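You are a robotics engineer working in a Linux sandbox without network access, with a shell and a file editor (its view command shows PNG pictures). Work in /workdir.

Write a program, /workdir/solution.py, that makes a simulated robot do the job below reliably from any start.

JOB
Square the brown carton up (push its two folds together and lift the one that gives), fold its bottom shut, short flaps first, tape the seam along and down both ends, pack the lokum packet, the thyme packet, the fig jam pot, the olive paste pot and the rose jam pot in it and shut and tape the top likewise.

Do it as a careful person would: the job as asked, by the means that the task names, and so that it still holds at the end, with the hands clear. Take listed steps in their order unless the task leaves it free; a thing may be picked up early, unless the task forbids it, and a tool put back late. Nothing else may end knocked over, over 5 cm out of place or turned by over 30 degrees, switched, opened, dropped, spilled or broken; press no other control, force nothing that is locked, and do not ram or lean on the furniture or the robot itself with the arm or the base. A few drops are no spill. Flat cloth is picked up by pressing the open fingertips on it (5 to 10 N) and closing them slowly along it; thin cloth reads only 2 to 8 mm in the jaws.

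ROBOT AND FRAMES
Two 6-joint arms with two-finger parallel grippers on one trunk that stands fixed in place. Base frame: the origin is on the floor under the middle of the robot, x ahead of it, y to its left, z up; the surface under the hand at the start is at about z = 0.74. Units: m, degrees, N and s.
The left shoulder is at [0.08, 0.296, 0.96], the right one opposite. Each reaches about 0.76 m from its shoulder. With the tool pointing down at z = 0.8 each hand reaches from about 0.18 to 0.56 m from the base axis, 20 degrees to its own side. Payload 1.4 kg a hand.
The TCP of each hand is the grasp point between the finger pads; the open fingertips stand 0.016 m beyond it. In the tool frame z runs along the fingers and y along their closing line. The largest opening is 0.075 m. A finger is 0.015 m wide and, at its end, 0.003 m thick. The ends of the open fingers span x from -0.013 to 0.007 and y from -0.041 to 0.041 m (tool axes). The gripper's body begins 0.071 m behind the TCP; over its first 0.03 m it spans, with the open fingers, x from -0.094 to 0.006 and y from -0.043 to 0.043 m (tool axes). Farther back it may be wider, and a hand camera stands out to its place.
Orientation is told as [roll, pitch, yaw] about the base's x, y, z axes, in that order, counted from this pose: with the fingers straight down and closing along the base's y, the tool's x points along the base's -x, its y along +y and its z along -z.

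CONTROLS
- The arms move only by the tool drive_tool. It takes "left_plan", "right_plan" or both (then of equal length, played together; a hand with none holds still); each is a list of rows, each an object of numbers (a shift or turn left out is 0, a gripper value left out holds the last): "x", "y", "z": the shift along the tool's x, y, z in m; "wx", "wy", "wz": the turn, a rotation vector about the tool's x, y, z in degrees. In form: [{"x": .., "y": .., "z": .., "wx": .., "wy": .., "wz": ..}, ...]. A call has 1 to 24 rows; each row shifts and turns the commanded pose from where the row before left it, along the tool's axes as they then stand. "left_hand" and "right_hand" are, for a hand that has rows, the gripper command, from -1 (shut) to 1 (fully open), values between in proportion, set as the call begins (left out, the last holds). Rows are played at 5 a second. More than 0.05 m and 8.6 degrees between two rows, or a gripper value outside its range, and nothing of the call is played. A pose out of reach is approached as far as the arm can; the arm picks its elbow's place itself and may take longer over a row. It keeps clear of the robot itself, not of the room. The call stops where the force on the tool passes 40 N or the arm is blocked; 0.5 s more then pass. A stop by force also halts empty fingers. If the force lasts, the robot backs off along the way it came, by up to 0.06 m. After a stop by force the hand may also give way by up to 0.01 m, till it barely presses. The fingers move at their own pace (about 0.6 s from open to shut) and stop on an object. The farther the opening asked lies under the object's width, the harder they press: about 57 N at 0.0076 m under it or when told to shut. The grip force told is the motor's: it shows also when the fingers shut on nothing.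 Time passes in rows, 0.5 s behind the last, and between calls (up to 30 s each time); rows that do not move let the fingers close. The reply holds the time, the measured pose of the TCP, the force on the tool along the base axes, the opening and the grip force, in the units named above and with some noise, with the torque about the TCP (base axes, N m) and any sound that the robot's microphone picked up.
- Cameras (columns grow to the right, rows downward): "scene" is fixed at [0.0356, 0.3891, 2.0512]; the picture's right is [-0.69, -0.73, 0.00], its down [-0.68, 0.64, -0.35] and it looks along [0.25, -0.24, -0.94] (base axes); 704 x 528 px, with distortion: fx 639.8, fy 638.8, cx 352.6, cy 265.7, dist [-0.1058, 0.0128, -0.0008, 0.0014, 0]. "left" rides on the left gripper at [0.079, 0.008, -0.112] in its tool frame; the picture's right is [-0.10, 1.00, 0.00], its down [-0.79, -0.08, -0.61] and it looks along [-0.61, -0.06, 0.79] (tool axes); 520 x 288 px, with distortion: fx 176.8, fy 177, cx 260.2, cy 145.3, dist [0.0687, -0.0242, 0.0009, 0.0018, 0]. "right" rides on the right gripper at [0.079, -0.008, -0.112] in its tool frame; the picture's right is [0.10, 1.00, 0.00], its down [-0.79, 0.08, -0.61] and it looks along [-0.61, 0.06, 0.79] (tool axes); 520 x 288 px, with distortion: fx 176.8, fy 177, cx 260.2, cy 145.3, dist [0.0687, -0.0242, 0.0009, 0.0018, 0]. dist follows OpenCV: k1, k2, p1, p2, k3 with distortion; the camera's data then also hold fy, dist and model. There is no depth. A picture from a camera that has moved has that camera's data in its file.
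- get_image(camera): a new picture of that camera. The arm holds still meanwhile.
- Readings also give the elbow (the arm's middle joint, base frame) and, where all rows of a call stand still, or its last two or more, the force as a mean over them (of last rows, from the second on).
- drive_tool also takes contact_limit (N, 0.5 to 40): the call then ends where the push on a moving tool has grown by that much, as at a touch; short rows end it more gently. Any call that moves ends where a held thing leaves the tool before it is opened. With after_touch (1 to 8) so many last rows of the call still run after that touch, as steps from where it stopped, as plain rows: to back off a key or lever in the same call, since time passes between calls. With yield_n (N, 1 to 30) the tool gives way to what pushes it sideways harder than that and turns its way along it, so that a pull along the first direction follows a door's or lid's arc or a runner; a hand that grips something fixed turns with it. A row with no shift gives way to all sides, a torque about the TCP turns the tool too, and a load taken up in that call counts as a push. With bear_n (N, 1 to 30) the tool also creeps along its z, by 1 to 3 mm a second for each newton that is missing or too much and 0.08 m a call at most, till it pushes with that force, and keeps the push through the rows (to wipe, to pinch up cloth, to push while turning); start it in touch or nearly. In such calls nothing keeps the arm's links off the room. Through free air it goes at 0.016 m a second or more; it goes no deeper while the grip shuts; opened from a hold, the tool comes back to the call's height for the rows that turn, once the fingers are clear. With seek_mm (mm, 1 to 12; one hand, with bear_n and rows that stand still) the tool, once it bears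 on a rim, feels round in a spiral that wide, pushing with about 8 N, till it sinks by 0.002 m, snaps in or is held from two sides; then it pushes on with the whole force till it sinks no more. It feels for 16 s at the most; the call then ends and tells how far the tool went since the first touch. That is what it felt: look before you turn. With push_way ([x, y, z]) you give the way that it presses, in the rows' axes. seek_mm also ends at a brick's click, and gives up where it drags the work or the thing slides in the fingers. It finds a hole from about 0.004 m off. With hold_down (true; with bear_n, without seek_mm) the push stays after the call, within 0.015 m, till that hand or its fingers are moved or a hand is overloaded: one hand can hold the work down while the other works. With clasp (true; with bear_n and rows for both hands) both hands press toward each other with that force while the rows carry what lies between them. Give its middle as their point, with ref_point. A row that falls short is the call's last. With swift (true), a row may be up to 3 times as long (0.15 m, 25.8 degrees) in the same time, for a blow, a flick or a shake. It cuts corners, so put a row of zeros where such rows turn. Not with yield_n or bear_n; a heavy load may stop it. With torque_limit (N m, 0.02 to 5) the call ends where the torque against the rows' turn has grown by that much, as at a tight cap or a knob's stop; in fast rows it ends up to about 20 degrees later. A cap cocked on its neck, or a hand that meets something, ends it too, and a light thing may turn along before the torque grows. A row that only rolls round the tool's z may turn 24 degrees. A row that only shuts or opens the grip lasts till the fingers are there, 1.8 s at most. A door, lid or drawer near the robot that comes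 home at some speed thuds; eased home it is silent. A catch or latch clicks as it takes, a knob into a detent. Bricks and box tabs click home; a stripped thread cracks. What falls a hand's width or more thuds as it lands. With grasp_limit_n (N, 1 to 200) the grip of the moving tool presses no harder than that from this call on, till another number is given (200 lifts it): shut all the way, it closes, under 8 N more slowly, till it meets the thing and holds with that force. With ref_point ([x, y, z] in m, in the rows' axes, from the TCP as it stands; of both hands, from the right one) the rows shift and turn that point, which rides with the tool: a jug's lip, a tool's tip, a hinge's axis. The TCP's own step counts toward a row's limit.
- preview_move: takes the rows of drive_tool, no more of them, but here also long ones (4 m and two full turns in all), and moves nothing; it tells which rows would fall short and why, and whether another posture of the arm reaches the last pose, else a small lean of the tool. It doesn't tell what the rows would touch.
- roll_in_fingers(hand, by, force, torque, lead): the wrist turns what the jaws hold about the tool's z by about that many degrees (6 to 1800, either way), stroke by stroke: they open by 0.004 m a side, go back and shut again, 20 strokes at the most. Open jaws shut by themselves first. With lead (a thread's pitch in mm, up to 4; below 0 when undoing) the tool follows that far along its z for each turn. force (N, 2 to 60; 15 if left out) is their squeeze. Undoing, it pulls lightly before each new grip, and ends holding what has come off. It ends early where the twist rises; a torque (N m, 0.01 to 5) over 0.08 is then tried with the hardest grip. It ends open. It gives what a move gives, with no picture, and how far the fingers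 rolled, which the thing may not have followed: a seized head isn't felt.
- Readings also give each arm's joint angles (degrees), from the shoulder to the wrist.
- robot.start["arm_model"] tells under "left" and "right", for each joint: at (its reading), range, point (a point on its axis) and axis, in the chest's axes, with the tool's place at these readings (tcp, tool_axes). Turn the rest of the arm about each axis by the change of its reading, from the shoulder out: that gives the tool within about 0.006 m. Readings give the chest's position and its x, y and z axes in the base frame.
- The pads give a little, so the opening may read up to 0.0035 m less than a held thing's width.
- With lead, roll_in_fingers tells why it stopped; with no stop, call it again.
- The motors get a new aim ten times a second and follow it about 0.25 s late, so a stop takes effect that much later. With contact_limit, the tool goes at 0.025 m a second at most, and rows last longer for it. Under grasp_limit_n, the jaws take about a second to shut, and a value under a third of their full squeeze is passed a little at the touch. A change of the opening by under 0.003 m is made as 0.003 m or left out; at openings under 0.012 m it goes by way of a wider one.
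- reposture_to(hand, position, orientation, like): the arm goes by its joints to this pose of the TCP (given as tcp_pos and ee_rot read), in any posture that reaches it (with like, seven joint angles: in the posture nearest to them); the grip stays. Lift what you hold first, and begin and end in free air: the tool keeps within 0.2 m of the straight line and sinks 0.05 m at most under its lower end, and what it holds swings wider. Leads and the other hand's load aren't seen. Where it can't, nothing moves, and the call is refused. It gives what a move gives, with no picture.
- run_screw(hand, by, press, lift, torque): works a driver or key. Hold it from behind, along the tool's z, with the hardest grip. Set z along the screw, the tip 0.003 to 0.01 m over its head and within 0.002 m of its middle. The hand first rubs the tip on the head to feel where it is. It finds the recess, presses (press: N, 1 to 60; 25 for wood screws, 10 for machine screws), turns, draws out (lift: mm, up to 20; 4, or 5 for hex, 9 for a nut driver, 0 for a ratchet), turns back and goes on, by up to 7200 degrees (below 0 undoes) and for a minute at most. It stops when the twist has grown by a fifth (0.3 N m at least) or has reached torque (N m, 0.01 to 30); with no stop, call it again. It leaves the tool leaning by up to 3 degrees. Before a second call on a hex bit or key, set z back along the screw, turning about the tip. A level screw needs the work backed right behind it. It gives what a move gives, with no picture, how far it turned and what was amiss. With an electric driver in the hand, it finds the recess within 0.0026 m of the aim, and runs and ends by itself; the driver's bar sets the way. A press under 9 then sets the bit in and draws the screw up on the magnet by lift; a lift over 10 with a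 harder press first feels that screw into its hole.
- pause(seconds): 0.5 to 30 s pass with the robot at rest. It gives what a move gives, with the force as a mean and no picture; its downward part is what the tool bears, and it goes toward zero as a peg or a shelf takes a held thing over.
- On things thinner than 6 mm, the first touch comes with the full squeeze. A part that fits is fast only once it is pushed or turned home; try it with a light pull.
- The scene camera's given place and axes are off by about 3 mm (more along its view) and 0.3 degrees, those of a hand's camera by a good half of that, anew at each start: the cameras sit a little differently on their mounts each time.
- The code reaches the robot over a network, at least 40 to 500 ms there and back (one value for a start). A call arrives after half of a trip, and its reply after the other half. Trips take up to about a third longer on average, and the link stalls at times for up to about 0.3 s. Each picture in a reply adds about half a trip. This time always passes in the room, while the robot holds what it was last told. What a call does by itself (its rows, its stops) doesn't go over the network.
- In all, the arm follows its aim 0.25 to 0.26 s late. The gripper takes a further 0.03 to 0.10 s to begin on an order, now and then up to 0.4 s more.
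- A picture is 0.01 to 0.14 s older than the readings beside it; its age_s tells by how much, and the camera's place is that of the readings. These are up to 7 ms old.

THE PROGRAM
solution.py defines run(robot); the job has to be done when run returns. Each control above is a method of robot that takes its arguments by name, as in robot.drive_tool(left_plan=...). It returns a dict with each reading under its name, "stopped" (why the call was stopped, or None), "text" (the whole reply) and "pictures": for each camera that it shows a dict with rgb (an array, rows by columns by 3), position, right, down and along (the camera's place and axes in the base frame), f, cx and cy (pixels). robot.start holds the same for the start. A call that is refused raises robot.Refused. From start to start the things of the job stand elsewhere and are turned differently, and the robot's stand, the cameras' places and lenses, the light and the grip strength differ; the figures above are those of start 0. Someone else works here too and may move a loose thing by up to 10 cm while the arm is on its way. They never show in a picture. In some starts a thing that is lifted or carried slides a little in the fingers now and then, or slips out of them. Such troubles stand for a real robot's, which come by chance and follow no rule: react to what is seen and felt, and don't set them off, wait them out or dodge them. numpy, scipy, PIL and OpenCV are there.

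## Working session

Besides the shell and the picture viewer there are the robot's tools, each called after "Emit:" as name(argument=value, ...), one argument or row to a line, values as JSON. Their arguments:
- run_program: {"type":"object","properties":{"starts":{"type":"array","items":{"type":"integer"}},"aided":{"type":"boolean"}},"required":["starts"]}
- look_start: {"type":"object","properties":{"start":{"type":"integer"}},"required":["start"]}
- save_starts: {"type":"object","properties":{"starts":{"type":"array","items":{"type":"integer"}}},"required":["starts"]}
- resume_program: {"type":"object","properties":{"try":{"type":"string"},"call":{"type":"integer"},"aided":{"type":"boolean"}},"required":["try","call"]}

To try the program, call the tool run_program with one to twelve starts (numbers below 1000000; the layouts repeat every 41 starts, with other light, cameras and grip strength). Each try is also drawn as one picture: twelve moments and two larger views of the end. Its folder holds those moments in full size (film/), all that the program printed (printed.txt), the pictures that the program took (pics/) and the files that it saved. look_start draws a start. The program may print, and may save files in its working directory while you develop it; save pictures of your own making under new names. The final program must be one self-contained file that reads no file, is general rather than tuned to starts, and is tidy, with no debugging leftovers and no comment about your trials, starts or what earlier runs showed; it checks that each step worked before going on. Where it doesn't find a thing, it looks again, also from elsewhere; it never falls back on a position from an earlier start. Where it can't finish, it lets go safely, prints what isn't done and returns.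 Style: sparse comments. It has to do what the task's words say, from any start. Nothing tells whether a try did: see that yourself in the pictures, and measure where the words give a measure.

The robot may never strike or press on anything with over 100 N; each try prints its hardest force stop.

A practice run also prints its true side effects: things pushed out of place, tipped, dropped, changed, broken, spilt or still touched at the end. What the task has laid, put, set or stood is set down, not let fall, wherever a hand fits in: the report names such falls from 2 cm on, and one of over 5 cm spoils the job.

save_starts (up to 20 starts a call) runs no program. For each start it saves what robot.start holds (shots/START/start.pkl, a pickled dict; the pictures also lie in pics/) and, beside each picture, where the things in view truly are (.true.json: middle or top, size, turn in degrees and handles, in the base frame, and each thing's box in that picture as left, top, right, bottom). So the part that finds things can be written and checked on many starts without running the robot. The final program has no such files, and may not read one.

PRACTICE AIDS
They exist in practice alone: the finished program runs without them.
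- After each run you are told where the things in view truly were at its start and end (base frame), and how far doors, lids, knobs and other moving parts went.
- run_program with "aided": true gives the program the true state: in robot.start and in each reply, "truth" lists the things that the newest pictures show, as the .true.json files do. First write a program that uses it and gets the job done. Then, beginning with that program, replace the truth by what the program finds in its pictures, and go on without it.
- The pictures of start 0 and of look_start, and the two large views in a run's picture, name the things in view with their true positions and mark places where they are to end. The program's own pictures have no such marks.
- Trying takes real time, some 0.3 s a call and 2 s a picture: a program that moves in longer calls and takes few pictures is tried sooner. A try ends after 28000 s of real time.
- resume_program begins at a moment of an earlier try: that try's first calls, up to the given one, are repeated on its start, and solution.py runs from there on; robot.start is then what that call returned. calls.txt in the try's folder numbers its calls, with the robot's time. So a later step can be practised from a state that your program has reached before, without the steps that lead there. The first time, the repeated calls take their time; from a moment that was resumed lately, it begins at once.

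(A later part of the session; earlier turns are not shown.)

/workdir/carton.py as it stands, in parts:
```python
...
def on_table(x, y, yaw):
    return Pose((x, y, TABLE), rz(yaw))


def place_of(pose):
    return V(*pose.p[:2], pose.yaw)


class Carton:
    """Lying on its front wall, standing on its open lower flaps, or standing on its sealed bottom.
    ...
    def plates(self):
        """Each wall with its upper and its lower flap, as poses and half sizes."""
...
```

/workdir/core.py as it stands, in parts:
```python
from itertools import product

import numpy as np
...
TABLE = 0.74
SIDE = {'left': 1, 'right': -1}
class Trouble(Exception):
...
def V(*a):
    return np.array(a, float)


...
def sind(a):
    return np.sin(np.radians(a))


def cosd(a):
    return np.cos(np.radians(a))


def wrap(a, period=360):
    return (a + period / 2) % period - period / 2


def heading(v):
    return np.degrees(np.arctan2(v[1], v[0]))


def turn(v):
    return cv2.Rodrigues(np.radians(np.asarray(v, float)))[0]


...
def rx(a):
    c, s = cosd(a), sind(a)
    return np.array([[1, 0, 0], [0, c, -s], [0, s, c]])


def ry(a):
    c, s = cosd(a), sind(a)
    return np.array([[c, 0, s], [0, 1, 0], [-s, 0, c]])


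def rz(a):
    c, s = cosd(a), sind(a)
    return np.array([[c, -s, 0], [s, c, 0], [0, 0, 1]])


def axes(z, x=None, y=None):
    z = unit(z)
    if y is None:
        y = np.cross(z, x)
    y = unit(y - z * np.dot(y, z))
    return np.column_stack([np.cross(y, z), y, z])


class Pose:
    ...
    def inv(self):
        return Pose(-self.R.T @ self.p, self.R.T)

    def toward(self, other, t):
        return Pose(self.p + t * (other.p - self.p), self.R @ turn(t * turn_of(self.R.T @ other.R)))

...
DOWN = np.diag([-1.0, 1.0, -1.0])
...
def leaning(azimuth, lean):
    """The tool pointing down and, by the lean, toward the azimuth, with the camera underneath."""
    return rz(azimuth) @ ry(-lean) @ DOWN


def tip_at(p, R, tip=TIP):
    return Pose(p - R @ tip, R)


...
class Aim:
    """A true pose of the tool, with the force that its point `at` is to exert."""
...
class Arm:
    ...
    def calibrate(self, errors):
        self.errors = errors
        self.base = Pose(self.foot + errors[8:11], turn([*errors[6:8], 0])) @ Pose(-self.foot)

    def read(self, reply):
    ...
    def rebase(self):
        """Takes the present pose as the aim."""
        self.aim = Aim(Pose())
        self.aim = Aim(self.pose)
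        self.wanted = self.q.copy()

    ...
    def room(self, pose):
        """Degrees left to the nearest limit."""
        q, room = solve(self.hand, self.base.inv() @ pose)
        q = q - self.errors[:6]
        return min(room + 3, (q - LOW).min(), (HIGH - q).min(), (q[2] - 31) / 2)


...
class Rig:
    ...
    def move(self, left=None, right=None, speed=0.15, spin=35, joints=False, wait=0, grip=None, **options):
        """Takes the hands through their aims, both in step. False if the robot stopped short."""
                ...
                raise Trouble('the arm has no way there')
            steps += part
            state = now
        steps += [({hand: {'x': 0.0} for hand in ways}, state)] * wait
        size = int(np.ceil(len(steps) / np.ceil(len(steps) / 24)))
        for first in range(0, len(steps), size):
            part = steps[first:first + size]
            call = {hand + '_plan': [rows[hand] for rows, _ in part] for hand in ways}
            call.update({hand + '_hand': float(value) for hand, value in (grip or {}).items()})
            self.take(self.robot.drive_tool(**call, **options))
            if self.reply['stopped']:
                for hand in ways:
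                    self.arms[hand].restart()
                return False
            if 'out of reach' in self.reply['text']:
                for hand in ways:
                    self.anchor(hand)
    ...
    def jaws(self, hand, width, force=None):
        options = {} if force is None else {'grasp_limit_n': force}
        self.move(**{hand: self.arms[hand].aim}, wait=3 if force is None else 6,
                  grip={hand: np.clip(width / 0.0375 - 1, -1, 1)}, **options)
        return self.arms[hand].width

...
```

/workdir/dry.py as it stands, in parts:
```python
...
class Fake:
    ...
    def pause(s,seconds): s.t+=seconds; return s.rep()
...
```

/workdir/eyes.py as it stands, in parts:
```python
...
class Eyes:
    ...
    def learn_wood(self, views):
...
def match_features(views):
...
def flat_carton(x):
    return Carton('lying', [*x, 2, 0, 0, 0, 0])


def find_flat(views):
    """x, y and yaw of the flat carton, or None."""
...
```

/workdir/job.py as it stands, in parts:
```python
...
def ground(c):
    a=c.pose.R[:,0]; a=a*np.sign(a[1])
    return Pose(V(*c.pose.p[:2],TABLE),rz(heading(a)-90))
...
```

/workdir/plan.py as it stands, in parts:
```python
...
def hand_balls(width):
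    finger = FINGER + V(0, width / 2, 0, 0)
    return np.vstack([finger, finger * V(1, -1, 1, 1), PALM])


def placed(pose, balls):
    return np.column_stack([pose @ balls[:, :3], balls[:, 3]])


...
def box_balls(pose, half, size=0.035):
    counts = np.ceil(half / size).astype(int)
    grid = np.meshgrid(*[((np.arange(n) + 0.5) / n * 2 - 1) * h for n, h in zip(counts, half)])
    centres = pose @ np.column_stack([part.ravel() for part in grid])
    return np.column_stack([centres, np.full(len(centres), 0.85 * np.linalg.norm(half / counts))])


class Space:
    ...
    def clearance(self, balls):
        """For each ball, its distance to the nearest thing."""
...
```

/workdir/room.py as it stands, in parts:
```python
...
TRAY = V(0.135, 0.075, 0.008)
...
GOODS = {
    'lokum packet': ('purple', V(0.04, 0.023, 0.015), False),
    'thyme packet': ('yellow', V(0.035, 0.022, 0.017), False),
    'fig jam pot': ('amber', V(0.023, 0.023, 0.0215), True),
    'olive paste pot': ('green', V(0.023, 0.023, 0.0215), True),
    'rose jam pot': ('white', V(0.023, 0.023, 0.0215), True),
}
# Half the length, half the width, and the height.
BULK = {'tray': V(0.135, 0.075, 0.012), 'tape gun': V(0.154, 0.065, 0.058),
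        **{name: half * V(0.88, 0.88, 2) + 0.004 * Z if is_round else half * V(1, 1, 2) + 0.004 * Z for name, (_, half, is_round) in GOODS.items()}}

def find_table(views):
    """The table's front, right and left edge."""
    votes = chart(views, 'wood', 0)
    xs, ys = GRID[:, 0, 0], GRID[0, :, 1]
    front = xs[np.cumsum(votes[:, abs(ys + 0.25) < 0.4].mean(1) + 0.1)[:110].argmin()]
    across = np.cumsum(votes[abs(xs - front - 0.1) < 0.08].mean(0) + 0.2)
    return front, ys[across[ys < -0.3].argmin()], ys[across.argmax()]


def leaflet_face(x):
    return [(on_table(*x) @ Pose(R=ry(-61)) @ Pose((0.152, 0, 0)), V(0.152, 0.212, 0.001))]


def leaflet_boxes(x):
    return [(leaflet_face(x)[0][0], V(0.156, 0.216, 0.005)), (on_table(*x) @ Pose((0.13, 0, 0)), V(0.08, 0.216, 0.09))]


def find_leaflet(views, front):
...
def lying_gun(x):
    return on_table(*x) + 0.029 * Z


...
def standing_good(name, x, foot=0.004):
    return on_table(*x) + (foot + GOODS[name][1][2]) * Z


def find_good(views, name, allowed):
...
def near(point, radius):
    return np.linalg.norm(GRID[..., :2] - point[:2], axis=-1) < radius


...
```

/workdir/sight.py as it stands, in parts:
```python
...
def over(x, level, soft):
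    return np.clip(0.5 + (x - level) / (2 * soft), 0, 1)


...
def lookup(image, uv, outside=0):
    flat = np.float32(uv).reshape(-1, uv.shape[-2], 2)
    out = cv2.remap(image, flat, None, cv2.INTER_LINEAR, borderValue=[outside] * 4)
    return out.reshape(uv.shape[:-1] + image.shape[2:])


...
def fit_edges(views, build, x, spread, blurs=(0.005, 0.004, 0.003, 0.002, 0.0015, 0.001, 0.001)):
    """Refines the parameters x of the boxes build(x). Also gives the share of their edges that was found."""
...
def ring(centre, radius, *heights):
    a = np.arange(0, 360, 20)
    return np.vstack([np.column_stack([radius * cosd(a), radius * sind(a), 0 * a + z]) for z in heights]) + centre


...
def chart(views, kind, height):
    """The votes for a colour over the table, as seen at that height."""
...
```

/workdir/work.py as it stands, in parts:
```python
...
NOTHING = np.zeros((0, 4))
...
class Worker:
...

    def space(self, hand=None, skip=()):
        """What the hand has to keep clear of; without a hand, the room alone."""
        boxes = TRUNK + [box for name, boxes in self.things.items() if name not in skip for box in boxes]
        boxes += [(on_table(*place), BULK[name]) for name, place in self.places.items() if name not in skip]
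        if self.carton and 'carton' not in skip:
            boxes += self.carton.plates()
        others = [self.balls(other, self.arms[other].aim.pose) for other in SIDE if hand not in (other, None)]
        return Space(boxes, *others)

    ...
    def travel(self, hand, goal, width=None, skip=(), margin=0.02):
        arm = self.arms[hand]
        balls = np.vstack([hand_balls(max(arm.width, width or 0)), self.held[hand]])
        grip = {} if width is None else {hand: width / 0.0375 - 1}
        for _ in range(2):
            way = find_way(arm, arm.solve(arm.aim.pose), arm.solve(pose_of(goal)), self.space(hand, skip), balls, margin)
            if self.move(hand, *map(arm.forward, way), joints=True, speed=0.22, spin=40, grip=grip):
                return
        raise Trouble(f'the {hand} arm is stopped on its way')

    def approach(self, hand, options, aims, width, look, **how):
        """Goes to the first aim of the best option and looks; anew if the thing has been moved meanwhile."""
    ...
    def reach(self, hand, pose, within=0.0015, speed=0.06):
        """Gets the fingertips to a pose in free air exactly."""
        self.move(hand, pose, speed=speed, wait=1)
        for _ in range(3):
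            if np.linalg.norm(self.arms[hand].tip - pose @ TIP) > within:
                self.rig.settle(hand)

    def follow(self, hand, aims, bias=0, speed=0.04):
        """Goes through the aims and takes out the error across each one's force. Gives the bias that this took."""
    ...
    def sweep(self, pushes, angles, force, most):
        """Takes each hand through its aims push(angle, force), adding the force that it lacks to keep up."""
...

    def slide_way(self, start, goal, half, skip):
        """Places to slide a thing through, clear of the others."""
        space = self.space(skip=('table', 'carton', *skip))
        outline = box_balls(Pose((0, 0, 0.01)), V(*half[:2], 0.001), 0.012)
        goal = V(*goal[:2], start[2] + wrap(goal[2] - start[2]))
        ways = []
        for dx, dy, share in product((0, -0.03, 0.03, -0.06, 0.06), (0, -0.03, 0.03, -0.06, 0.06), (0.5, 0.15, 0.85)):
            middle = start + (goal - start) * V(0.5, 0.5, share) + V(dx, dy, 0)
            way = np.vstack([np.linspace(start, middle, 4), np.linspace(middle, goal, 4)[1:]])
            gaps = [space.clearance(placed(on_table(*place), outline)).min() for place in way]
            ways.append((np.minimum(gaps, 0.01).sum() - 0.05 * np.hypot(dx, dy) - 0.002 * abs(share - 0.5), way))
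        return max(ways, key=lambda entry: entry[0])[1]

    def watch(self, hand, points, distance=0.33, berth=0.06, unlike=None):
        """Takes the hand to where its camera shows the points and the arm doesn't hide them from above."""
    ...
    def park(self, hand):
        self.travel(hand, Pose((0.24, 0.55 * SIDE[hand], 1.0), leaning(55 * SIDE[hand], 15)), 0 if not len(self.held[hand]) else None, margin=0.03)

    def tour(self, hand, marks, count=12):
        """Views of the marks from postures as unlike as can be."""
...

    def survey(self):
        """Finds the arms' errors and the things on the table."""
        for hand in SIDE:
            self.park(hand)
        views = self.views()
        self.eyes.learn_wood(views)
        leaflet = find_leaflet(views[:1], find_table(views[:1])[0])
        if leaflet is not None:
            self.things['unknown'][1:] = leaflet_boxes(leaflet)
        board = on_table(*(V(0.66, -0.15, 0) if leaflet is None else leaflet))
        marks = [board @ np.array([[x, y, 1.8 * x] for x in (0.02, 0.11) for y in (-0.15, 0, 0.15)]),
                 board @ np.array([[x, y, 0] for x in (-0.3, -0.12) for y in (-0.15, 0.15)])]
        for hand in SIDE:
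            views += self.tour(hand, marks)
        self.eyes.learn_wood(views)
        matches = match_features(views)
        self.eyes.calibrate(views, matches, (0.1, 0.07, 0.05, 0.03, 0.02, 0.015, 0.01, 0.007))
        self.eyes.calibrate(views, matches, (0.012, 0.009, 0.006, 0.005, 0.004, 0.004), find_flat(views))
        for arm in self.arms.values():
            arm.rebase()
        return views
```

```bash
cd /workdir; python - <<'E'
s=open('work.py').read()
i=s.index("    def survey(self):")
s=s[:i]+'''    def survey(self):
        """Finds the arms' errors. Gives the views that this took."""
        for hand in SIDE:
            self.park(hand)
        views = self.views()
        self.eyes.learn_wood(views)
        leaflet = find_leaflet(views[:1], find_front(views[:1]))
        if leaflet is not None:
            self.things['unknown'][1:] = leaflet_boxes(leaflet)
        board = on_table(*(V(0.66, -0.15, 0) if leaflet is None else leaflet))
        marks = [board @ np.array([[x, y, 1.8 * x] for x in (0.02, 0.11) for y in (-0.15, 0, 0.15)]),
                 board @ np.array([[x, y, 0] for x in (-0.3, -0.12) for y in (-0.15, 0.15)])]
        for hand in SIDE:
            views += self.tour(hand, marks)
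        self.eyes.learn_wood(views)
        matches = match_features(views)
        self.eyes.calibrate(views, matches, (0.1, 0.07, 0.05, 0.03, 0.02, 0.015, 0.01, 0.007))
        self.eyes.calibrate(views, matches, (0.012, 0.009, 0.006, 0.005, 0.004, 0.004), find_flat(views))
        for arm in self.arms.values():
            arm.rebase()
        return views

    def seek(self, what, hand, finder, middle, views=None):
        """What the finder makes of the views; where that is nothing, of wider ones from other places."""
        views = views or self.views('scene', hand)
        for radius in (0.1, 0.14, 0.18, None):
            found = finder(views)
            if found is not None:
                return found
            if radius is None or len(self.held[hand]):
                raise Trouble(f'the {what} is not to be seen')
            self.watch(hand, ring(V(*middle[:2], TABLE), radius, 0.03), 0.25 + radius, unlike=self.eyes.place(hand, self.arms[hand].joints).p)
            views = self.views('scene', hand)

    def locate(self, name, hand, views=None, middle=None, radius=0.14):
        middle = self.places[name] if middle is None else middle
        self.places[name] = self.seek(name, hand, lambda views: find_thing(views, name, near(middle, radius)), middle, views)

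    def see(self, *cameras, loose=()):
        """Finds the carton anew. The angles named as loose may be far from what was expected."""
        self.carton = fit_carton(self.views(*cameras), self.carton, loose)
'''
open('work.py','w').write(s)
s=open('room.py').read()
i,j=s.index("def find_table"),s.index("def leaflet_face")
s=s[:i]+'''def find_front(views):
    """The table's front edge."""
    votes = chart(views, 'wood', 0)[:, abs(GRID[0, :, 1] + 0.3) < 0.35]
    return GRID[np.cumsum(np.percentile(votes, 70, axis=1))[:80].argmin(), 0, 0]


'''+s[j:]
s+='''

def find_thing(views, name, allowed):
    return find_good(views, name, allowed) if name in GOODS else (find_tray if name == 'tray' else find_gun)(views, allowed)


def fit_carton(views, carton, loose=()):
    spread = V(0.008, 0.008, 4, 3, 6, 6, 6, 6)
    return Carton(carton.stance, fit_edges(views, lambda x: Carton(carton.stance, x).plates(), carton.state, spread)[0])
'''
open('room.py','w').write(s)
E
cat > table.py <<'E'
from work import *

# ---------------------------------------------------------------- setting the table in order

ROLLER = V(0.142, -0.057, 0)
GUN_BALLS = np.array([[x, -0.023, 0, 0.019] for x in np.linspace(-0.14, -0.02, 6)]
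                     + [[0.037 + 0.03 * cosd(a), 0.003 + 0.03 * sind(a), 0, 0.034] for a in range(0, 360, 60)]
                     + [[0.13, -0.047, -0.012, 0.022], [0.13, -0.047, 0.012, 0.022], [0.1, -0.04, 0, 0.03]])
HOLD = V(-0.003, 0, 0.006)


def gun_grip(along, lean, flip):
    """The tool in the gun's axes; with a flip of 1 its camera faces the roller."""
    return tip_at(V(along, -0.023, -0.018), axes(V(sind(lean), 0, -cosd(lean)), x=flip * X))


TAPING_GRIP = gun_grip(-0.045, 15, 1)


def back(pose, by):
    return pose @ Pose((0, 0, -by))


def carried(place, start, goal):
    """Where a place gets to on a thing that goes from start to goal."""
    return place_of(on_table(*goal) @ on_table(*start).inv() @ on_table(*place))


def good_grips(name, place):
    """The ways to take a good, as azimuth and lean."""
    azimuths = range(-180, 180, 15) if GOODS[name][2] else (place[2], place[2] + 180)
    radial = heading(place[:2] - V(0.06, 0.3))
    return [(azimuth, lean) for azimuth in azimuths if abs(wrap(azimuth - radial)) < 112 for lean in range(0, 36, 5)]


def good_grip(name, place, azimuth, lean):
    """Packets are taken beyond their middle, so that the hand stays clear of the carton's near wall."""
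    _, half, is_round = GOODS[name]
    point = standing_good(name, place).p + (half[2] - 0.011) * Z + 0.018 * (not is_round) * rz(azimuth)[:, 0]
    return tip_at(point, leaning(azimuth, lean), HOLD)


class Tidier(Worker):
    def look_round(self):
        views = self.survey()
        self.front = find_front(views)
        leaflet = self.seek('leaflet', 'right', lambda views: find_leaflet(views, self.front), V(self.front + 0.42, -0.15), views)
        self.things['unknown'][1:], self.things['leaflet'] = [], leaflet_boxes(leaflet)
        self.rear = leaflet[0] + (leaflet[1] + 0.08) * np.tan(np.radians(leaflet[2]))
        self.carton = flat_carton(self.seek('carton', 'right', find_flat, V(self.front + 0.2, -0.2), views))
        self.locate('tape gun', 'right', views, V(self.front + 0.25, -0.55), 0.27)
        self.locate('lokum packet', 'left', views, V(self.front + 0.28, 0.2), 0.36)
        self.watch('left', ring(V(*self.places['lokum packet'][:2], TABLE), 0.15, 0.03), 0.36)
        close = self.views('scene', 'left')
        self.locate('tray', 'left', views + close, self.places['lokum packet'], 0.12)
        for name in GOODS:
            self.locate(name, 'left', close, self.places['tray'], 0.13)
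        self.homes = dict(self.places)
        self.ground = chart(views + close, 'wood', 0)
        for place, half in [(self.carton.place, V(0.12, 0.17)), *((place, BULK[name]) for name, place in self.places.items())]:
            self.ground[(abs(on_table(*place).inv() @ GRID)[..., :2] < half[:2] + 0.012).all(-1)] = 1
        del self.things['unknown']

        self.flat_spot = V(np.clip(self.front + 0.155, 0.385, 0.475), -0.09, 0)
        self.fold_spot = V(max(self.front + 0.09, 0.41), -0.12, 0)
        self.tape_spot = V(np.clip(self.rear - 0.13, 0.41, 0.44), -0.06, 35)
        x = np.clip(self.front + 0.105, 0.37, 0.43)
        y = 0.3 - np.sqrt(0.467 ** 2 - (x - 0.06) ** 2)
        self.pack_spot = V(x, y, heading(V(x - 0.06, y - 0.3)) + 90)

    def spots(self, name, turns, skip, around=0.24):
        """Places for a thing on the bare table, clear of the others and of the work on the carton; the nearest first."""
        here, half = self.places[name], BULK[name]
        work = [(on_table(*self.flat_spot), V(0.135, 0.19, 0.1)), (on_table(*self.tape_spot), V(0.09, 0.16, 0.1)),
                (on_table(*self.pack_spot), V(0.085, 0.115, 0.1))]
        others, work = self.space(skip=('table', name, *skip)), Space(work)
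        footprint = box_balls(Pose((0, 0, 0.01)), V(*half[:2], 0.001), 0.012)
        shifts = np.arange(-around, around + 0.01, 0.02)
        for shift in sorted(product(shifts, shifts, turns), key=lambda d: np.hypot(d[0], d[1]) + 0.0006 * abs(d[2])):
            balls = placed(on_table(*here + shift), footprint)
            if lookup(self.ground, (balls[None, :, 1::-1] - GRID[0, 0, 1::-1]) / CELL).clip(-0.5, 0.5).mean() > 0.36:
                if work.clearance(balls).min() > -0.004 and others.clearance(balls).min() > 0.002:
                    yield here + shift

    def slide(self, hand, name, goal, grips, grip, width, least, along=()):
        """Pinches a loose thing and slides it to a place, with the things along that stand on it."""
        def aims(option):
            way = self.slide_way(tuple(self.places[name]), tuple(goal), tuple(BULK[name]), (name, *along))
            poses = [on_table(*place) @ grip(*option) for place in way]
            return [poses[0] + 0.06 * Z, *poses, poses[-1] + 0.06 * Z]

        def look():
            before = self.places[name]
            self.locate(name, hand)
            if name == 'tray':
                self.places[name][2] = before[2] + wrap(self.places[name][2] - before[2], 180)
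            for other in along:
                self.places[other] = carried(self.places[other], before, self.places[name])

        for attempt in range(5):
            miss = self.places[name] - goal
            if np.hypot(*miss[:2]) < 0.018 and abs(wrap(miss[2])) < 7:
                return
            if attempt == 4:
                raise Trouble(f'the {name} does not get to its place')
            way = aims(self.approach(hand, grips(), aims, width, look, space=self.space(hand, (name, *along)), cost=lambda option: 0.1 * abs(option[1])))
            self.reach(hand, way[1] + 0.02 * Z)
            self.reach(hand, way[1], speed=0.04)
            start = self.places[name]
            if self.rig.jaws(hand, 0, 40) > least:
                bias = self.follow(hand, [Aim(pose, 0.5 * Z) for pose in way[2:-1] + way[-2:-1]], speed=0.08)
                self.move(hand, way[-2] + bias / 2)
                for other in (name, *along):
                    self.places[other] = carried(self.places[other], start, goal)
            self.rig.jaws(hand, width)
            self.move(hand, self.arms[hand].aim.pose + 0.06 * Z, speed=0.1)
            look()

    def slide_gun(self, goal):
        grips = list(product((-0.05, -0.08, -0.11), (10, 25, 35, 45), (-1, 1)))
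        self.slide('right', 'tape gun', goal, lambda: grips, lambda *way: Pose(0.029 * Z) @ gun_grip(*way), 0.06, 0.015)

    def slide_tray(self, goal):
        def grip(wall, lean, along, flip):
            return Pose(R=rz(wall)) @ tip_at(V(TRAY[wall % 180 // 90] - 0.002, along, 0.006), rx(lean) @ rz(90 * flip) @ DOWN)

        def grips():
            frame, goods = on_table(*self.places['tray']), Space([TOP] + [(on_table(*self.places[name]), BULK[name]) for name in inside])
            ways = [(wall, lean, along * (TRAY[1 - wall % 180 // 90] - 0.025), flip) for wall in range(0, 360, 90)
                    for lean in range(-45, 46, 15) for along in (0, -0.5, 0.5, -1, 1) for flip in (1, -1)]
            return [way for way in ways if np.delete(goods.clearance(placed(frame @ grip(*way), hand_balls(0.024))), FINGERTIPS).min() > -0.003
                    and all(np.linalg.norm((frame @ grip(*way)).p[:2] - self.places[name][:2]) > 0.045 for name in inside)]

        inside = [name for name in GOODS if name in self.places]
        self.slide('left', 'tray', goal, grips, grip, 0.024, 0.0008, inside)

    def clear_tray(self):
        """Brings the goods within reach and the tray out of the way."""
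        def in_reach(place, most):
            goods = {name: carried(self.places[name], self.places['tray'], place) for name in GOODS}
            return all(any(self.left.room(good_grip(name, at, *way)) > 8 for way in good_grips(name, at) if way[1] == most - 10 * (not GOODS[name][2]))
                       for name, at in goods.items())

        for place in self.spots('tray', range(-90, 91, 15), GOODS):
            if in_reach(place, 30):
                return self.slide_tray(place)
        raise Trouble('there is no room for the tray')

    def drag(self, goal, height, spots, half):
        """Drags the carton along with the open fingertips pressed on it."""
        def aims(option):
            x, y, roll, lean = option
            way = self.slide_way(tuple(self.carton.place), tuple(goal), half, ())
            poses = [on_table(*place) @ tip_at(V(x, y, height), leaning(roll, lean)) for place in way]
            return [poses[0] + 0.07 * Z, *poses, poses[-1] + 0.05 * Z]

        options = [(*spot, roll, lean) for spot in spots for roll in range(0, 360, 30) for lean in (0, 15, 30)]
        for attempt in range(6):
            miss = self.carton.place - goal
            if np.hypot(*miss[:2]) < 0.02 and abs(wrap(miss[2])) < 7:
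                return
            if attempt == 5:
                raise Trouble('the carton does not get to its place')
            way = aims(self.approach('right', options, aims, 0.075, lambda: self.see('scene', 'right'),
                                     cost=lambda option: 100 * np.hypot(*option[:2]) + 0.15 * option[3]))
            self.move('right', way[1] + 0.012 * Z, speed=0.1)
            self.move('right', way[1], Aim(way[1], -8 * Z), speed=0.04, wait=1)
            touch = self.right.pose
            self.follow('right', [Aim(pose, -8 * Z) for pose in way[2:-1] + way[-2:-1]], speed=0.07)
            self.carton = self.carton.but(carried(self.carton.place, place_of(Pose(touch.p, touch.R @ way[1].R.T)),
                                                  place_of(Pose(self.right.pose.p, self.right.pose.R @ way[1].R.T))))
            self.move('right', Aim(self.right.pose, -4 * Z), self.right.pose + 0.07 * Z, speed=0.1)
            self.see('scene', 'right')
E
python - <<'E'
s=open('/workdir/work.py').read()
s=s.replace('''    def slide_way(self, start, goal, half, skip):
        """Places to slide a thing through, clear of the others."""
        space''','''    @lru_cache(1)
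    def slide_way(self, start, goal, half, skip):
        """Places to slide a thing through, clear of the others."""
        space''').replace("goal = V(*goal[:2], start[2] + wrap(goal[2] - start[2]))","start, goal = V(*start), V(*goal[:2], start[2] + wrap(goal[2] - start[2]))")
open('/workdir/work.py','w').write(s)
s=open('/workdir/core.py').read()
s=s.replace("from itertools import product\n","from functools import lru_cache, partial\nfrom itertools import product\n",1)
open('/workdir/core.py','w').write(s)
E
cat > steps.py <<'E'
from table import *

# ---------------------------------------------------------------- the job

def finger_at(point, R, width):
    """The pose that has the end of the lower finger at the point."""
    return tip_at(point, R, V(-0.001, -np.sign(R[2, 1]) * (width / 2 + 0.002), 0.016))


def flap_push(hinge, tool, angle, force=0, gap=0, radius=0.058, along=0, way=1):
    """The fingertips on a flap, to fold it in (way 1) or out (way -1). One that leans out is first pushed level."""
    face = hinge @ Pose(ry(angle) @ V(0, 0, FLAP), ry(max(angle, 0) if way > 0 else angle))
    return Aim(tip_at(face @ V(-CARD / 2 - way * (0.0065 + gap), along, radius - FLAP), tool), way * force * face.R[:, 0])


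def flap_grip(carton, along, lean, flip, angle=None):
    """The tool pinching the front flap."""
    flap = carton.hinge('front') @ Pose(R=ry(carton.flaps['front'] if angle is None else angle))
    return flap @ tip_at(V(-CARD / 2, along, FLAP - 0.025), rx(lean) @ rz(90 * flip) @ DOWN)


def gun_at(frame, y, z, lean, tilt=0):
    """The gun with its roller over the seam, its handle leaning the way it goes."""
    R = ry(tilt) @ -np.column_stack([V(0, sind(lean), cosd(lean)), V(0, cosd(lean), -sind(lean)), X])
    return frame @ Pose(V(0, y, z) - R @ ROLLER, R)


SIDE_GRIPS = {'left': (0.05, -45, -1), 'right': (-0.05, 40, 1)}
SHORT = {'left': 'near', 'right': 'far'}
# Across and along the carton, and the hand's lean.
SLOTS = {'thyme packet': (0.029, 0.054, 3), 'lokum packet': (-0.029, 0.051, 3), 'fig jam pot': (0, -0.02, 15),
         'rose jam pot': (0.03, -0.064, 30), 'olive paste pot': (-0.03, -0.064, 30)}


class Job(Tidier):
    def pin(self):
        """Pins the edge of the flat carton's lower layer, which stands out a little. False if the finger missed it."""
        def at(x, z):
            return finger_at(self.carton.frame @ V(x, 0.055, z), self.carton.frame.R @ axes(V(sind(32), 0, -cosd(32)), x=Y), 0.002)

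        def height():
            return (self.left.pose @ at(0, 0).inv() @ (self.carton.frame @ V(0, 0.055, 0)))[2] - TABLE

        self.approach('left', [0], lambda _: [at(-0.15, 0.06)], 0, self.see)
        self.reach('left', at(-0.14, 0.015))
        self.move('left', at(-0.138, 0), Aim(at(-0.138, 0), -10 * Z), speed=0.03, wait=1)
        pressed = height()
        self.move('left', Aim(at(-0.138, 0), -Z), wait=1)
        table = height()
        self.reach('left', at(-0.138, table + 0.006), 0.001, 0.03)
        self.move('left', at(-0.115, table + 0.006), speed=0.03, wait=1)
        self.move('left', Aim(at(-0.115, table + 0.003), 2 * self.carton.frame.R[:, 0] - 10 * Z), speed=0.03, wait=1)
        self.note('pin', pressed, table, height() - pressed)
        return 0.0015 < height() - pressed < 0.0058

    def open_flat(self):
        """Lifts the far fold while the lower layer is pinned, and bends the walls well past square."""
        def under(y, z):
            return finger_at(frame @ V(-0.105, y, z), frame.R @ axes(Y - Z, x=-X), 0.075)

        def lift(angle, force):
            normal = V(0, sind(angle), cosd(angle))
            return Aim(under(*(V(0, -0.03, 0.0035) + 0.123 * V(0, -cosd(angle), sind(angle)) - 0.005 * normal)[1:]), force * frame.R @ normal)

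        frame = self.carton.frame
        self.travel('right', under(-0.2, 0.06), 0.075)
        if pinned := self.pin():
            frame = self.carton.frame
            self.move('right', under(-0.2, 0.06), under(-0.195, 0.014), speed=0.08)
            self.move('right', Aim(under(-0.19, 0), -Z), Aim(under(-0.158, 0), frame.R[:, 1] - 0.5 * Z), speed=0.03, wait=1)
            self.move('right', *[lift(angle, 2) for angle in (8, 17, 30)], speed=0.03)
            self.move('right', *[lift(angle, 2.5) for angle in range(45, 121, 15)], speed=0.06, wait=8)
            self.move('right', lift(100, 1), lift(80, 1), lift(60, 0), lift(40, 0), lift(40, 0).pose + frame.R @ V(-0.02, -0.05, 0.05), speed=0.07)
            self.carton = self.carton.but(angle=55, keep='front')
        pose = self.left.aim.pose
        self.move('left', pose, pose + frame.R @ V(-0.02, 0, 0.015), pose + frame.R @ V(-0.05, 0.04, 0.1), speed=0.1)
        self.see(loose=['angle'] if pinned else [])

    def stand_up(self):
        """Hooks the upper flap of the lying carton, pinches it and stands the carton up by it."""
        def at(frame, point, pitch, width=0):
            R = ry(pitch) @ axes(V(cosd(3), sind(3), 0), y=-Z)
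            return frame @ tip_at(point + 0.026 * ry(pitch)[:, 0], R, V(-0.003, width / 2, 0.016))

        def hook(raised, width=0, shift=(0, 0, 0)):
            edge = self.carton.hinge('back') @ V(-CARD / 2, 0, FLAP)
            point = tall * X + ry(raised) @ V(-tall, 0, edge[2] - TABLE)
            return at(on_table(*edge[:2], self.carton.place[2]), point + shift, 25, width)

        tall = WALL + 2 * FLAP
        goal = on_table(self.fold_spot[0] + 0.03, self.fold_spot[1], 0)
        self.approach('right', [0], lambda _: [hook(0, 0.05, (-0.05, 0, -0.008))], 0.05, self.see)
        self.reach('right', hook(0, 0.05, (-0.05, 0, -0.008)))
        self.move('right', hook(0, 0.05, (0, 0, -0.008)), speed=0.06)
        self.move('right', hook(3, 0.022), hook(12, 0.022), speed=0.07, grip={'right': 0.022})
        self.move('right', hook(20), speed=0.07, grip={'right': 0}, wait=1, grasp_limit_n=200)
        if self.right.width < 0.001:
            return False
        start, end = hook(20), at(goal, tall * Z, 84)
        self.move('right', *[start.toward(end, t) + (0.008 + 0.03 * sind(180 * t) + 0.012 * (t < 1)) * Z for t in (0.25, 0.5, 0.75, 1)], wait=1)
        self.move('right', Aim(end, -1.5 * Z), speed=0.04, wait=1)
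        upright = Carton('open', [*place_of(goal), self.carton.angle, 0, 0, 0, 0])
        self.carton = upright.but(upright.place + (goal.p - upright.hinge('back').p) * V(1, 1, 0))
        self.see()
        return self.right.width > 0.001

    def square_up(self):
        self.drag(self.flat_spot, 0.008, list(product((0, -0.04, 0.04), (0, -0.05, 0.05))), (0.122, 0.172))
        for _ in range(4):
            if self.carton.angle < 40:
                self.open_flat()
        if self.carton.angle < 40:
            raise Trouble('the flat carton does not open')
        self.park('left')
        if not self.stand_up():
            raise Trouble('the carton does not stand up')

    def take_flap(self, hand, grips, goal=None):
        """Pinches the front flap, in a way that reaches the goal too."""
        def aims(grip):
            poses = [flap_grip(self.carton.but(place), *grip) for place in (self.carton.place, self.carton.place if goal is None else goal)]
            return [back(poses[0], 0.025) + 0.03 * Z, *poses, back(poses[1], 0.025) + 0.03 * Z]

        for _ in range(3):
            grip = self.approach(hand, grips, aims, 0.04, self.see, cost=lambda grip: 0.1 * abs(grip[1]) + 100 * abs(grip[0]))
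            self.move(hand, *aims(grip)[:2], speed=0.08)
            if self.rig.jaws(hand, 0, 40) > 0.001:
                self.move(hand, Aim(aims(grip)[1], -1.5 * Z))
                return grip
            self.leave_flap(hand)
        raise Trouble('the front flap is not to be taken')

    def leave_flap(self, hand):
        pose = self.arms[hand].aim.pose
        self.move(hand, pose)
        self.rig.jaws(hand, 0.035)
        self.move(hand, back(pose, 0.025) + 0.03 * Z, speed=0.1)

    def lead(self, hand, grip, goal, angle=None):
        """Slides the carton to a place by the flap that the hand holds."""
        way = [self.carton.but(place) for place in np.linspace(self.carton.place, goal, 4)]
        self.follow(hand, [Aim(flap_grip(carton, *grip, angle), -1.5 * Z) for carton in way[1:] + way[-1:]], speed=0.09)
        self.carton = way[-1]

    def shift(self, goal):
        grip = self.take_flap('right', list(product((-0.04, 0, 0.04), range(-40, 41, 10), (1, -1))), goal)
        self.lead('right', grip, goal)
        self.leave_flap('right')

    def fold_short(self, hand):
        """Pushes a short flap in with both open fingers, which squares the walls too, and creases it."""
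        def push(angle, force=0, gap=0):
            hinge = square.hinge(wall)
            lean, spin = np.interp(angle, (0, 120, 150), ((45, 34, 27), (32, 25, 24))[hand == 'right']), (3, 8)[hand == 'right']
            tool = turn(SIDE[hand] * spin * hinge.R @ ry(angle)[:, 0]) @ hinge.R @ leaning(0, lean)
            return flap_push(hinge, tool, angle, force, gap, along=-SIDE[hand] * np.interp(angle, (30, 75), (0.012, 0.003)))

        wall = SHORT[hand]
        for _ in range(3):
            square, start = self.carton.but(angle=90, keep='front'), max(0, self.carton.flaps[wall] - 10)
            gap = 0.025 + 0.1 * max(0, cosd(self.carton.angle) / sind(self.carton.angle)) * (hand == 'right')
            self.travel(hand, push(start, 0, gap), 0.075)
            self.move(hand, push(start, 0, gap - 0.02), push(start, 2), *[push(angle, 4.5) for angle in range(15, 121, 15) if angle > start], speed=0.06)
            self.move(hand, push(132, 5), push(140, 5.5), speed=0.06, wait=1)
            self.note('crease', wall)
            self.robot.pause(seconds=15)
            self.move(hand, *map(push, (120, 100, 80)), push(50, 0, 0.02), push(50, 0, 0.02).pose + 0.03 * SIDE[hand] * square.frame.R[:, 1] + 0.04 * Z, speed=0.1)
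            self.carton = square.but(**{wall: 88})
            self.see(loose=['angle', wall])
            if self.carton.flaps[wall] > 78:
                return
        raise Trouble(f'the {wall} short flap does not stay folded')

    def long_push(self, wall, angle, force=0, gap=0, along=None):
        tool = self.carton.frame.R @ (leaning(10, 37) if wall == 'front' else leaning(-110, 50))
        along = -np.interp(angle, (40, 80), (0, 0.02)) if along is None else along
        return flap_push(self.carton.hinge(wall), tool, angle, force, gap, 0.06, along)

    def fold_longs(self):
        """Pushes both long flaps in against each other."""
        pushes = {'left': partial(self.long_push, 'back'), 'right': partial(self.long_push, 'front')}
        for hand, push in pushes.items():
            self.approach(hand, [0], lambda _: [push(-10, 0, 0.025)], 0, lambda: self.see('scene', hand))
        self.rig.move(**{hand: [push(-10, 0, 0.025), push(-10)] for hand, push in pushes.items()}, speed=0.06)
        self.sweep(pushes, (-4, 4, 12, 20, 30, 40, 52, 64, 76, 88), lambda angle: np.interp(angle, (-5, 20), (0, 8)), 16)
        self.robot.pause(seconds=6)
        self.rig.move(**{hand: [push(75), push(50), push(35), push(30, 0, 0.03)] for hand, push in pushes.items()}, speed=0.08)
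        self.carton = self.carton.but(front=52, back=52)
        self.see(loose=['front', 'back'])

    def fold_bottom(self):
        grip = self.take_flap('left', [SIDE_GRIPS['left']])
        for angle in (-22, -8):
            self.move('left', Aim(flap_grip(self.carton, *grip, angle), -2 * Z), wait=1)
        self.leave_flap('right')
        self.move('right', self.right.aim.pose + V(-0.02, -0.15, 0))
        self.carton = self.carton.but(front=-8)
        self.see()
        self.lead('left', grip, self.carton.place + self.fold_spot - self.carton.but(angle=90, keep='front').place)
        self.see()
        self.fold_short('right')
        grip = self.take_flap('right', [SIDE_GRIPS['right']])
        self.leave_flap('left')
        self.fold_short('left')
        self.lead('right', grip, self.tape_spot)
        self.leave_flap('right')
        self.fold_longs()
        if min(self.carton.flaps.values()) < 38:
            raise Trouble('the long flaps do not fold')

    def take_gun(self):
        """Turns the lying gun so that the hand can take it the way that it tapes, and lifts it."""
        def aims(_):
            pose = lying_gun(self.places['tape gun']) @ TAPING_GRIP
            return [pose + 0.07 * Z, pose]

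        def handy(place):
            poses = [lying_gun(place) @ grip + z * Z for grip in (TAPING_GRIP, gun_grip(-0.08, 25, -1)) for z in (0, 0.07)]
            return min(map(self.right.room, poses)) > 12

        for _ in range(3):
            if min(map(self.right.room, aims(0))) < 5:
                goal = next(filter(handy, self.spots('tape gun', range(-30, 91, 10), ())), None)
                if goal is None:
                    raise Trouble('there is no room to turn the tape gun')
                self.slide_gun(goal)
            self.travel('right', aims(0)[0], 0.06)
            self.locate('tape gun', 'right')
            if min(map(self.right.room, aims(0))) < 5 or aims(0)[0].gap(self.right.aim.pose)[0] > 0.02:
                continue
            self.reach('right', aims(0)[0])
            self.reach('right', aims(0)[1], speed=0.08)
            if 0.018 < self.rig.jaws('right', 0, 200) < 0.027:
                self.right.load, self.held['right'] = (4.5, TAPING_GRIP.inv() @ V(0.02, -0.005, 0)), placed(TAPING_GRIP.inv(), GUN_BALLS)
                self.move('right', aims(0)[1] + 0.1 * Z, speed=0.08)
                self.gun_rest = self.places.pop('tape gun')
                return
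            self.rig.jaws('right', 0.06)
            self.move('right', aims(0)[0])
        raise Trouble('the tape gun is not to be taken')

    def lay_gun(self):
        pose = lying_gun(self.gun_rest) @ TAPING_GRIP
        self.travel('right', pose + 0.08 * Z)
        self.move('right', pose + 0.012 * Z, speed=0.1)
        self.move('right', pose, speed=0.03)
        self.right.load, self.held['right'], self.places['tape gun'] = None, NOTHING, self.gun_rest
        self.move('right', pose - 0.002 * Z, speed=0.03)
        self.rig.jaws('right', 0.06)
        self.move('right', pose + 0.07 * Z)

    def hold_flaps(self):
        """Presses both long flaps down with the open left hand."""
        def press(angle, force):
            point = V(0, 0.05, self.carton.rim + CARD + 0.031 * cosd(angle) / sind(angle))
            return Aim(self.carton.frame @ tip_at(point, leaning(-90, 35)), -force * Z)

        self.approach('left', [0], lambda _: [press(45, 0).pose + 0.03 * Z], 0.075, lambda: self.see('scene', 'left'))
        self.move('left', press(45, 0), press(55, 2), press(70, 8), press(88, 14), speed=0.06, wait=1)
        self.carton = self.carton.but(front=89, back=89, near=90, far=90)
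        self.see('scene', 'left')

    def run_tape(self):
        """Up the far wall, along the seam and down the near wall, where the blade cuts."""
        def roll(y, z, lean, ahead=0, down=0, tilt=0):
            return Aim(gun_at(frame, y, z, lean, tilt) @ TAPING_GRIP, frame.R @ V(0, ahead, -down), TAPING_GRIP.inv() @ ROLLER)

        def roller():
            return frame.inv() @ self.right.pose @ TAPING_GRIP.inv() @ ROLLER

        def hold(force, up=0, out=0):
            return Aim(frame @ tip_at(V(out, -0.025, top + up), leaning(-135, 45)), -force * Z)

        frame, top = self.carton.frame, self.carton.rim + CARD
        z = top + 0.038
        self.travel('right', roll(-0.085, z + 0.01, -5))
        self.move('right', roll(-0.085, z, -5), speed=0.05)
        self.note('gun over')
        lag = roller()[2] - z
        while z > top - 0.02 and roller()[2] - z < lag + 0.0045:
            z -= 0.006
            self.move('right', roll(-0.085, z, -5), speed=0.05)
            lag = min(lag, roller()[2] - z)
        level = roller()[2]
        self.move('right', roll(-0.085, level + 0.012, -5), roll(-0.14, level + 0.012, -5), roll(-0.14, level - 0.07, -8), speed=0.08)
        self.move('right', roll(-0.118, level - 0.07, -8), roll(-0.118, level - 0.07, -8, 5), speed=0.04, wait=1)
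        wall = roller()[1]
        self.note('gun wall', level - top, wall)
        self.follow('right', [roll(wall, level - depth, -6, 5) for depth in (0.06, 0.042, 0.03, 0.025)])
        wall = roller()[1]
        self.move('right', roll(wall, level - 0.025, -6), roll(wall - 0.004, level - 0.02, -5), roll(wall - 0.002, level + 0.004, -5),
                  roll(wall + 0.021, level + 0.004, -5), speed=0.04)
        bias = self.follow('right', [roll(wall + 0.021, level, -5, 0, 0.01), roll(wall + 0.021, level, -5, 0, 5.5),
                                     roll(wall + 0.04, level, 5, 0, 6), roll(wall + 0.06, level + 0.002, 15, 0, 6)])
        self.note('gun top')
        pose = self.left.aim.pose
        self.move('left', pose, pose + frame.R @ V(0, 0.01, 0.03))
        self.move('left', pose + frame.R @ V(0.1, 0.05, 0.06), frame @ tip_at(V(0.11, -0.02, top + 0.04), leaning(-115, 40)), grip={'left': 0})
        for y, lean in ((-0.02, 28), (0.02, 42), (0.055, 55), (0.08, 62)):
            bias = self.follow('right', [roll(y, roller()[2], lean, 0, 6)], bias, 0.05)
        self.move('left', hold(0, 0.03, 0.02), hold(0, 0.008))
        self.move('left', hold(0), hold(20), speed=0.05)
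        self.note('gun end')
        level = roller()[2]
        for y in np.arange(0.084, 0.14, 0.008):
            bias = self.follow('right', [roll(y, level, 65, 0, 4.8)], bias)
            if roller()[2] < level - 0.012:
                break
        y = max(roller()[1], 0.112)
        bias = self.follow('right', [roll(y + 0.003, level - 0.026, 66, tilt=3), roll(y - 0.003, level - 0.026, 66, -5.5, tilt=3)], bias)
        y = roller()[1]
        bias = self.follow('right', [roll(y, level - depth, 65, -6, tilt=depth * 120) for depth in (0.035, 0.05, 0.066)], bias)
        self.note('gun down')
        self.follow('right', [roll(roller()[1], level - 0.066, lean, -4, tilt=8) for lean in (48, 33)], bias)
        y = roller()[1]
        self.move('right', roll(y, level - 0.066, 33, tilt=8), roll(y + 0.025, level - 0.055, 40, tilt=8), roll(y + 0.03, level + 0.02, 45), speed=0.08)
        self.move('left', hold(0), hold(0, 0.05, 0.03))

    def tape(self):
        self.take_gun()
        self.hold_flaps()
        self.run_tape()
        self.park('left')
        self.lay_gun()
        self.see(loose=['front', 'back'])
        if min(self.carton.flaps.values()) < 75:
            raise Trouble('the tape does not hold')

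    def turn_over(self):
        """Lifts the carton between two fingertips under its centre of weight, so that it swings over."""
        def pivot(hand, option, y, z, gap=0, force=0):
            side, point = SIDE[hand], V(0.004, 0, 0.016)
            pose = tip_at(V(side * (WIDE / 2 + CARD + gap), y, z), leaning(90 + 90 * side + option[0], option[1]), point)
            return Aim(self.carton.frame @ pose, -side * force * self.carton.frame.R[:, 0], point)

        def both(*way, **options):
            self.rig.move(**{hand: [pivot(hand, chosen[hand], *at) for at in way] for hand in SIDE}, **options)

        chosen, options = {}, list(product(range(-50, 51, 10), range(50, 80, 5)))
        for hand in SIDE:
            inside = (self.carton.frame @ Pose((0, 0, 0.13)), V(WIDE / 2 - 0.002, LONG / 2 + 0.04, 0.14))
            space = self.space(skip=['carton'], more=[inside])
            chosen[hand] = self.approach(hand, options, lambda option: [pivot(hand, option, 0.012, *at) for at in ((0.082, 0.025), (0.082,), (0.16,))],
                                         0, lambda: self.see('scene', hand), space=space, cost=lambda option: 0.1 * abs(option[0]), ample=10)
        both((0.012, 0.082, 0.025), (0.012, 0.082, 0.002), (0.012, 0.082, 0, 5), speed=0.05, wait=1)
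        both((-0.008, 0.112, 0, 5), (-0.018, 0.16, 0, 5), speed=0.06, wait=10)
        self.note('hanging')
        both((-0.018, 0.125, 0, 5), (-0.012, 0.088, 0, 5), speed=0.05)
        both((-0.012, 0.088), (-0.012, 0.094, 0.025), speed=0.05)
        self.carton = Carton('sealed', [*self.carton.place, 90, 0, 0, 0, 0])
        self.see()

    def splay(self):
        """Bends the short flaps outward, to make room for the hand."""
        def push(hand, angle, force=0, gap=0):
            azimuth, leans = ((-90, (8, 0)), (-30, (12, 25)))[hand == 'right']
            tool = self.carton.frame.R @ leaning(azimuth, np.interp(-angle, (0, 70), leans))
            return flap_push(self.carton.hinge(SHORT[hand]), tool, angle, force, gap, 0.056, way=-1)

        for hand in SIDE:
            self.approach(hand, [0], lambda _: [push(hand, 0, 0, 0.012).pose + 0.04 * Z], 0, lambda: self.see('scene', hand))
        self.rig.move(**{hand: [push(hand, 0, 0, 0.012).pose + 0.04 * Z, push(hand, 0, 0, 0.012), push(hand, 0)] for hand in SIDE}, speed=0.07)
        self.sweep({hand: partial(push, hand) for hand in SIDE}, range(-10, -71, -15), lambda angle: np.interp(-angle, (0, 20, 70), (0, 3, 4)), 7)
        self.robot.pause(seconds=6)
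        self.rig.move(**{hand: [push(hand, -55), push(hand, -25), push(hand, -25).pose + 0.04 * Z] for hand in SIDE}, speed=0.1)
        self.carton = self.carton.but(near=-39, far=-39)
        self.see(loose=['near', 'far'])

    def pack_good(self, name):
        _, half, is_round = GOODS[name]
        across, along, lean = SLOTS[name]
        along -= 0.018 * (not is_round)

        def pick(option):
            pose = good_grip(name, self.places[name], *option)
            return [back(pose, 0.06), pose, pose + 0.06 * Z]

        def put(x, y, z, lean):
            return self.carton.frame @ tip_at(V(x, y, z + 2 * half[2] - 0.011), ry(-400 * x) @ leaning(-90, lean), HOLD)

        width = 2 * half[1] + 0.024
        option = self.approach('left', good_grips(name, self.places[name]), pick, width, lambda: self.locate(name, 'left'),
                               space=self.space('left', (name, 'tray')), cost=lambda option: 0.3 * abs(option[1] - lean))
        self.reach('left', pick(option)[0])
        self.move('left', pick(option)[1], speed=0.07, wait=1)
        self.rig.jaws('left', 0, 12)
        self.move('left', pick(option)[2])
        if self.left.width < 2 * half[1] - 0.008:
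            return False
        del self.places[name]
        self.held['left'] = np.array([[*HOLD + 0.012 * Z, 0.035]])
        self.travel('left', put(0, -0.03, 0.195, 25))
        self.see('scene', 'left')
        way = [put(0, -0.03, 0.195, 25), put(0, np.clip(along, -0.04, 0), 0.12, max(lean, 15)), put(0.8 * across, along, 0.062, lean)]
        self.move('left', *way, speed=0.08)
        self.reach('left', way[-1], 0.003)
        self.move('left', put(across, along, 0.02, lean), Aim(put(across, along, 0.013, lean), -Z), speed=0.05, wait=1)
        self.note('put', name)
        self.rig.jaws('left', self.left.width + 0.012)
        self.held['left'] = NOTHING
        self.move('left', *way[::-1], speed=0.12)
        self.note('left', name)
        return True

    def pack(self):
        self.park('left')
        self.shift(self.pack_spot)
        self.splay()
        self.park('right')
        for name in SLOTS:
            if not any(self.pack_good(name) for _ in range(3)):
                raise Trouble(f'the {name} is not to be taken')

    def fold_top_shorts(self):
        def push(hand, angle, force=0, gap=0):
            lean = np.interp(angle, (-20, 40, 100, 145), (0, 38, 38, 30))
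            tool = leaning(-90, lean) if hand == 'left' else ry(-12) @ rx(lean) @ leaning(55, 0)
            return flap_push(self.carton.hinge(SHORT[hand]), self.carton.frame.R @ tool, angle if hand == 'left' else min(angle, 122), force, gap, 0.053)

        start = min(self.carton.flaps['near'], self.carton.flaps['far'])
        for hand in SIDE:
            self.approach(hand, [0], lambda _: [push(hand, start, 0, 0.018)], 0, lambda: self.see('scene', hand))
        self.rig.move(**{hand: [push(hand, start, 0, 0.018), push(hand, start)] for hand in SIDE}, speed=0.06)
        self.sweep({hand: partial(push, hand) for hand in SIDE}, [*np.arange(start + 12, 135, 18), 142, 150],
                   lambda angle: np.interp(angle - start, (0, 20, 130), (0, 3, 4.5)), 7)
        self.robot.pause(seconds=12)
        self.rig.move(**{hand: [*(push(hand, angle) for angle in (130, 110, 90)), push(hand, 60, 0, 0.01),
                                push(hand, 60, 0, 0.01).pose + 0.04 * Z + 0.02 * SIDE[hand] * self.carton.frame.R[:, 1]] for hand in SIDE}, speed=0.1)
        self.carton = self.carton.but(near=90, far=72)
        self.see(loose=['near', 'far'])

    def fold_top_longs(self):
        """The right hand straddles the front flap and holds the far flap down till the back flap lies on it."""
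        def straddle(angle=0, force=0, up=0):
            pose = self.carton.frame @ tip_at(V(-0.055 - 0.17 * up, -0.048, self.carton.rim - 0.002 + up), leaning(-90, 0))
            return Aim(pose, force * cosd(angle) * self.carton.frame.R[:, 0] - 2 * Z * (up == 0))

        def force(angle):
            return np.interp(angle, (0, 20, 90), (0, 5, 7))

        rear, front = partial(self.long_push, 'back', along=0.04), partial(self.long_push, 'front', along=0.005)
        angles = (6, 14, 24, 36, 50, 65, 78, 88)
        self.approach('left', [0], lambda _: [rear(0, 0, 0.025)], 0, lambda: self.see('scene', 'left'))
        self.approach('right', [0], lambda _: [straddle(up=0.09)], 0.04, lambda: self.see('scene', 'right'))
        self.move('right', straddle(up=0.09), straddle(up=0.04), straddle(), speed=0.06)
        self.move('left', rear(0, 0, 0.025), rear(0), speed=0.05)
        self.sweep({'left': rear, 'right': straddle}, angles, force, 11)
        self.move('left', rear(89, 16))
        self.move('right', straddle(), straddle(up=0.09), speed=0.1)
        self.carton = self.carton.but(back=89, far=90, near=90)
        self.approach('right', [0], lambda _: [front(0, 0, 0.025)], 0, self.see)
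        self.move('right', front(0, 0, 0.025), front(0), speed=0.05)
        self.sweep({'right': front}, angles, force, 12)
        self.robot.pause(seconds=6)
        self.rig.move(**{hand: [push(75), push(50), push(35), push(30, 0, 0.03)] for hand, push in (('left', rear), ('right', front))}, speed=0.08)
        self.carton = self.carton.but(front=52, back=52)
        self.see(loose=['front', 'back'])

    def fold_top(self):
        self.fold_top_shorts()
        self.park('left')
        self.shift(self.tape_spot)
        self.fold_top_longs()
        if min(self.carton.flaps.values()) < 38:
            raise Trouble('the long flaps do not fold')

    def put_back(self):
        self.slide_gun(self.homes['tape gun'])
        home = Space([(on_table(*self.homes['tray']), BULK['tray'])])
        for shift in np.arange(0, 0.3, 0.02):
            goal = self.carton.place - shift * Y
            if home.clearance(box_balls(on_table(*goal), V(WIDE / 2, LONG / 2, 0.001), 0.012)).min() > 0.015:
                break
        self.drag(goal, self.carton.rim + CARD, [(0, 0)], (WIDE / 2, LONG / 2))
        self.park('right')
        self.slide_tray(self.homes['tray'])
        self.park('left')

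    def note(self, *words):
        pass
E
python - <<'E'
s=open('/workdir/core.py').read()
s=s.replace("call.update({hand + '_hand': float(value) for hand, value in (grip or {}).items()})","call.update({hand + '_hand': float(np.clip(width / 0.0375 - 1, -1, 1)) for hand, width in (grip or {}).items()})")
s=s.replace("""wait=3 if force is None else 6,
                  grip={hand: np.clip(width / 0.0375 - 1, -1, 1)}, **options)""","wait=3 if force is None else 6, grip={hand: width}, **options)")
open('/workdir/core.py','w').write(s)
s=open('/workdir/work.py').read()
s=s.replace("{hand: width / 0.0375 - 1}","{hand: width}")
s=s.replace("def space(self, hand=None, skip=()):","def space(self, hand=None, skip=(), more=()):").replace("boxes = TRUNK + [box","boxes = [*TRUNK, *more] + [box")
open('/workdir/work.py','w').write(s)
E
```

```text
(no output)
```

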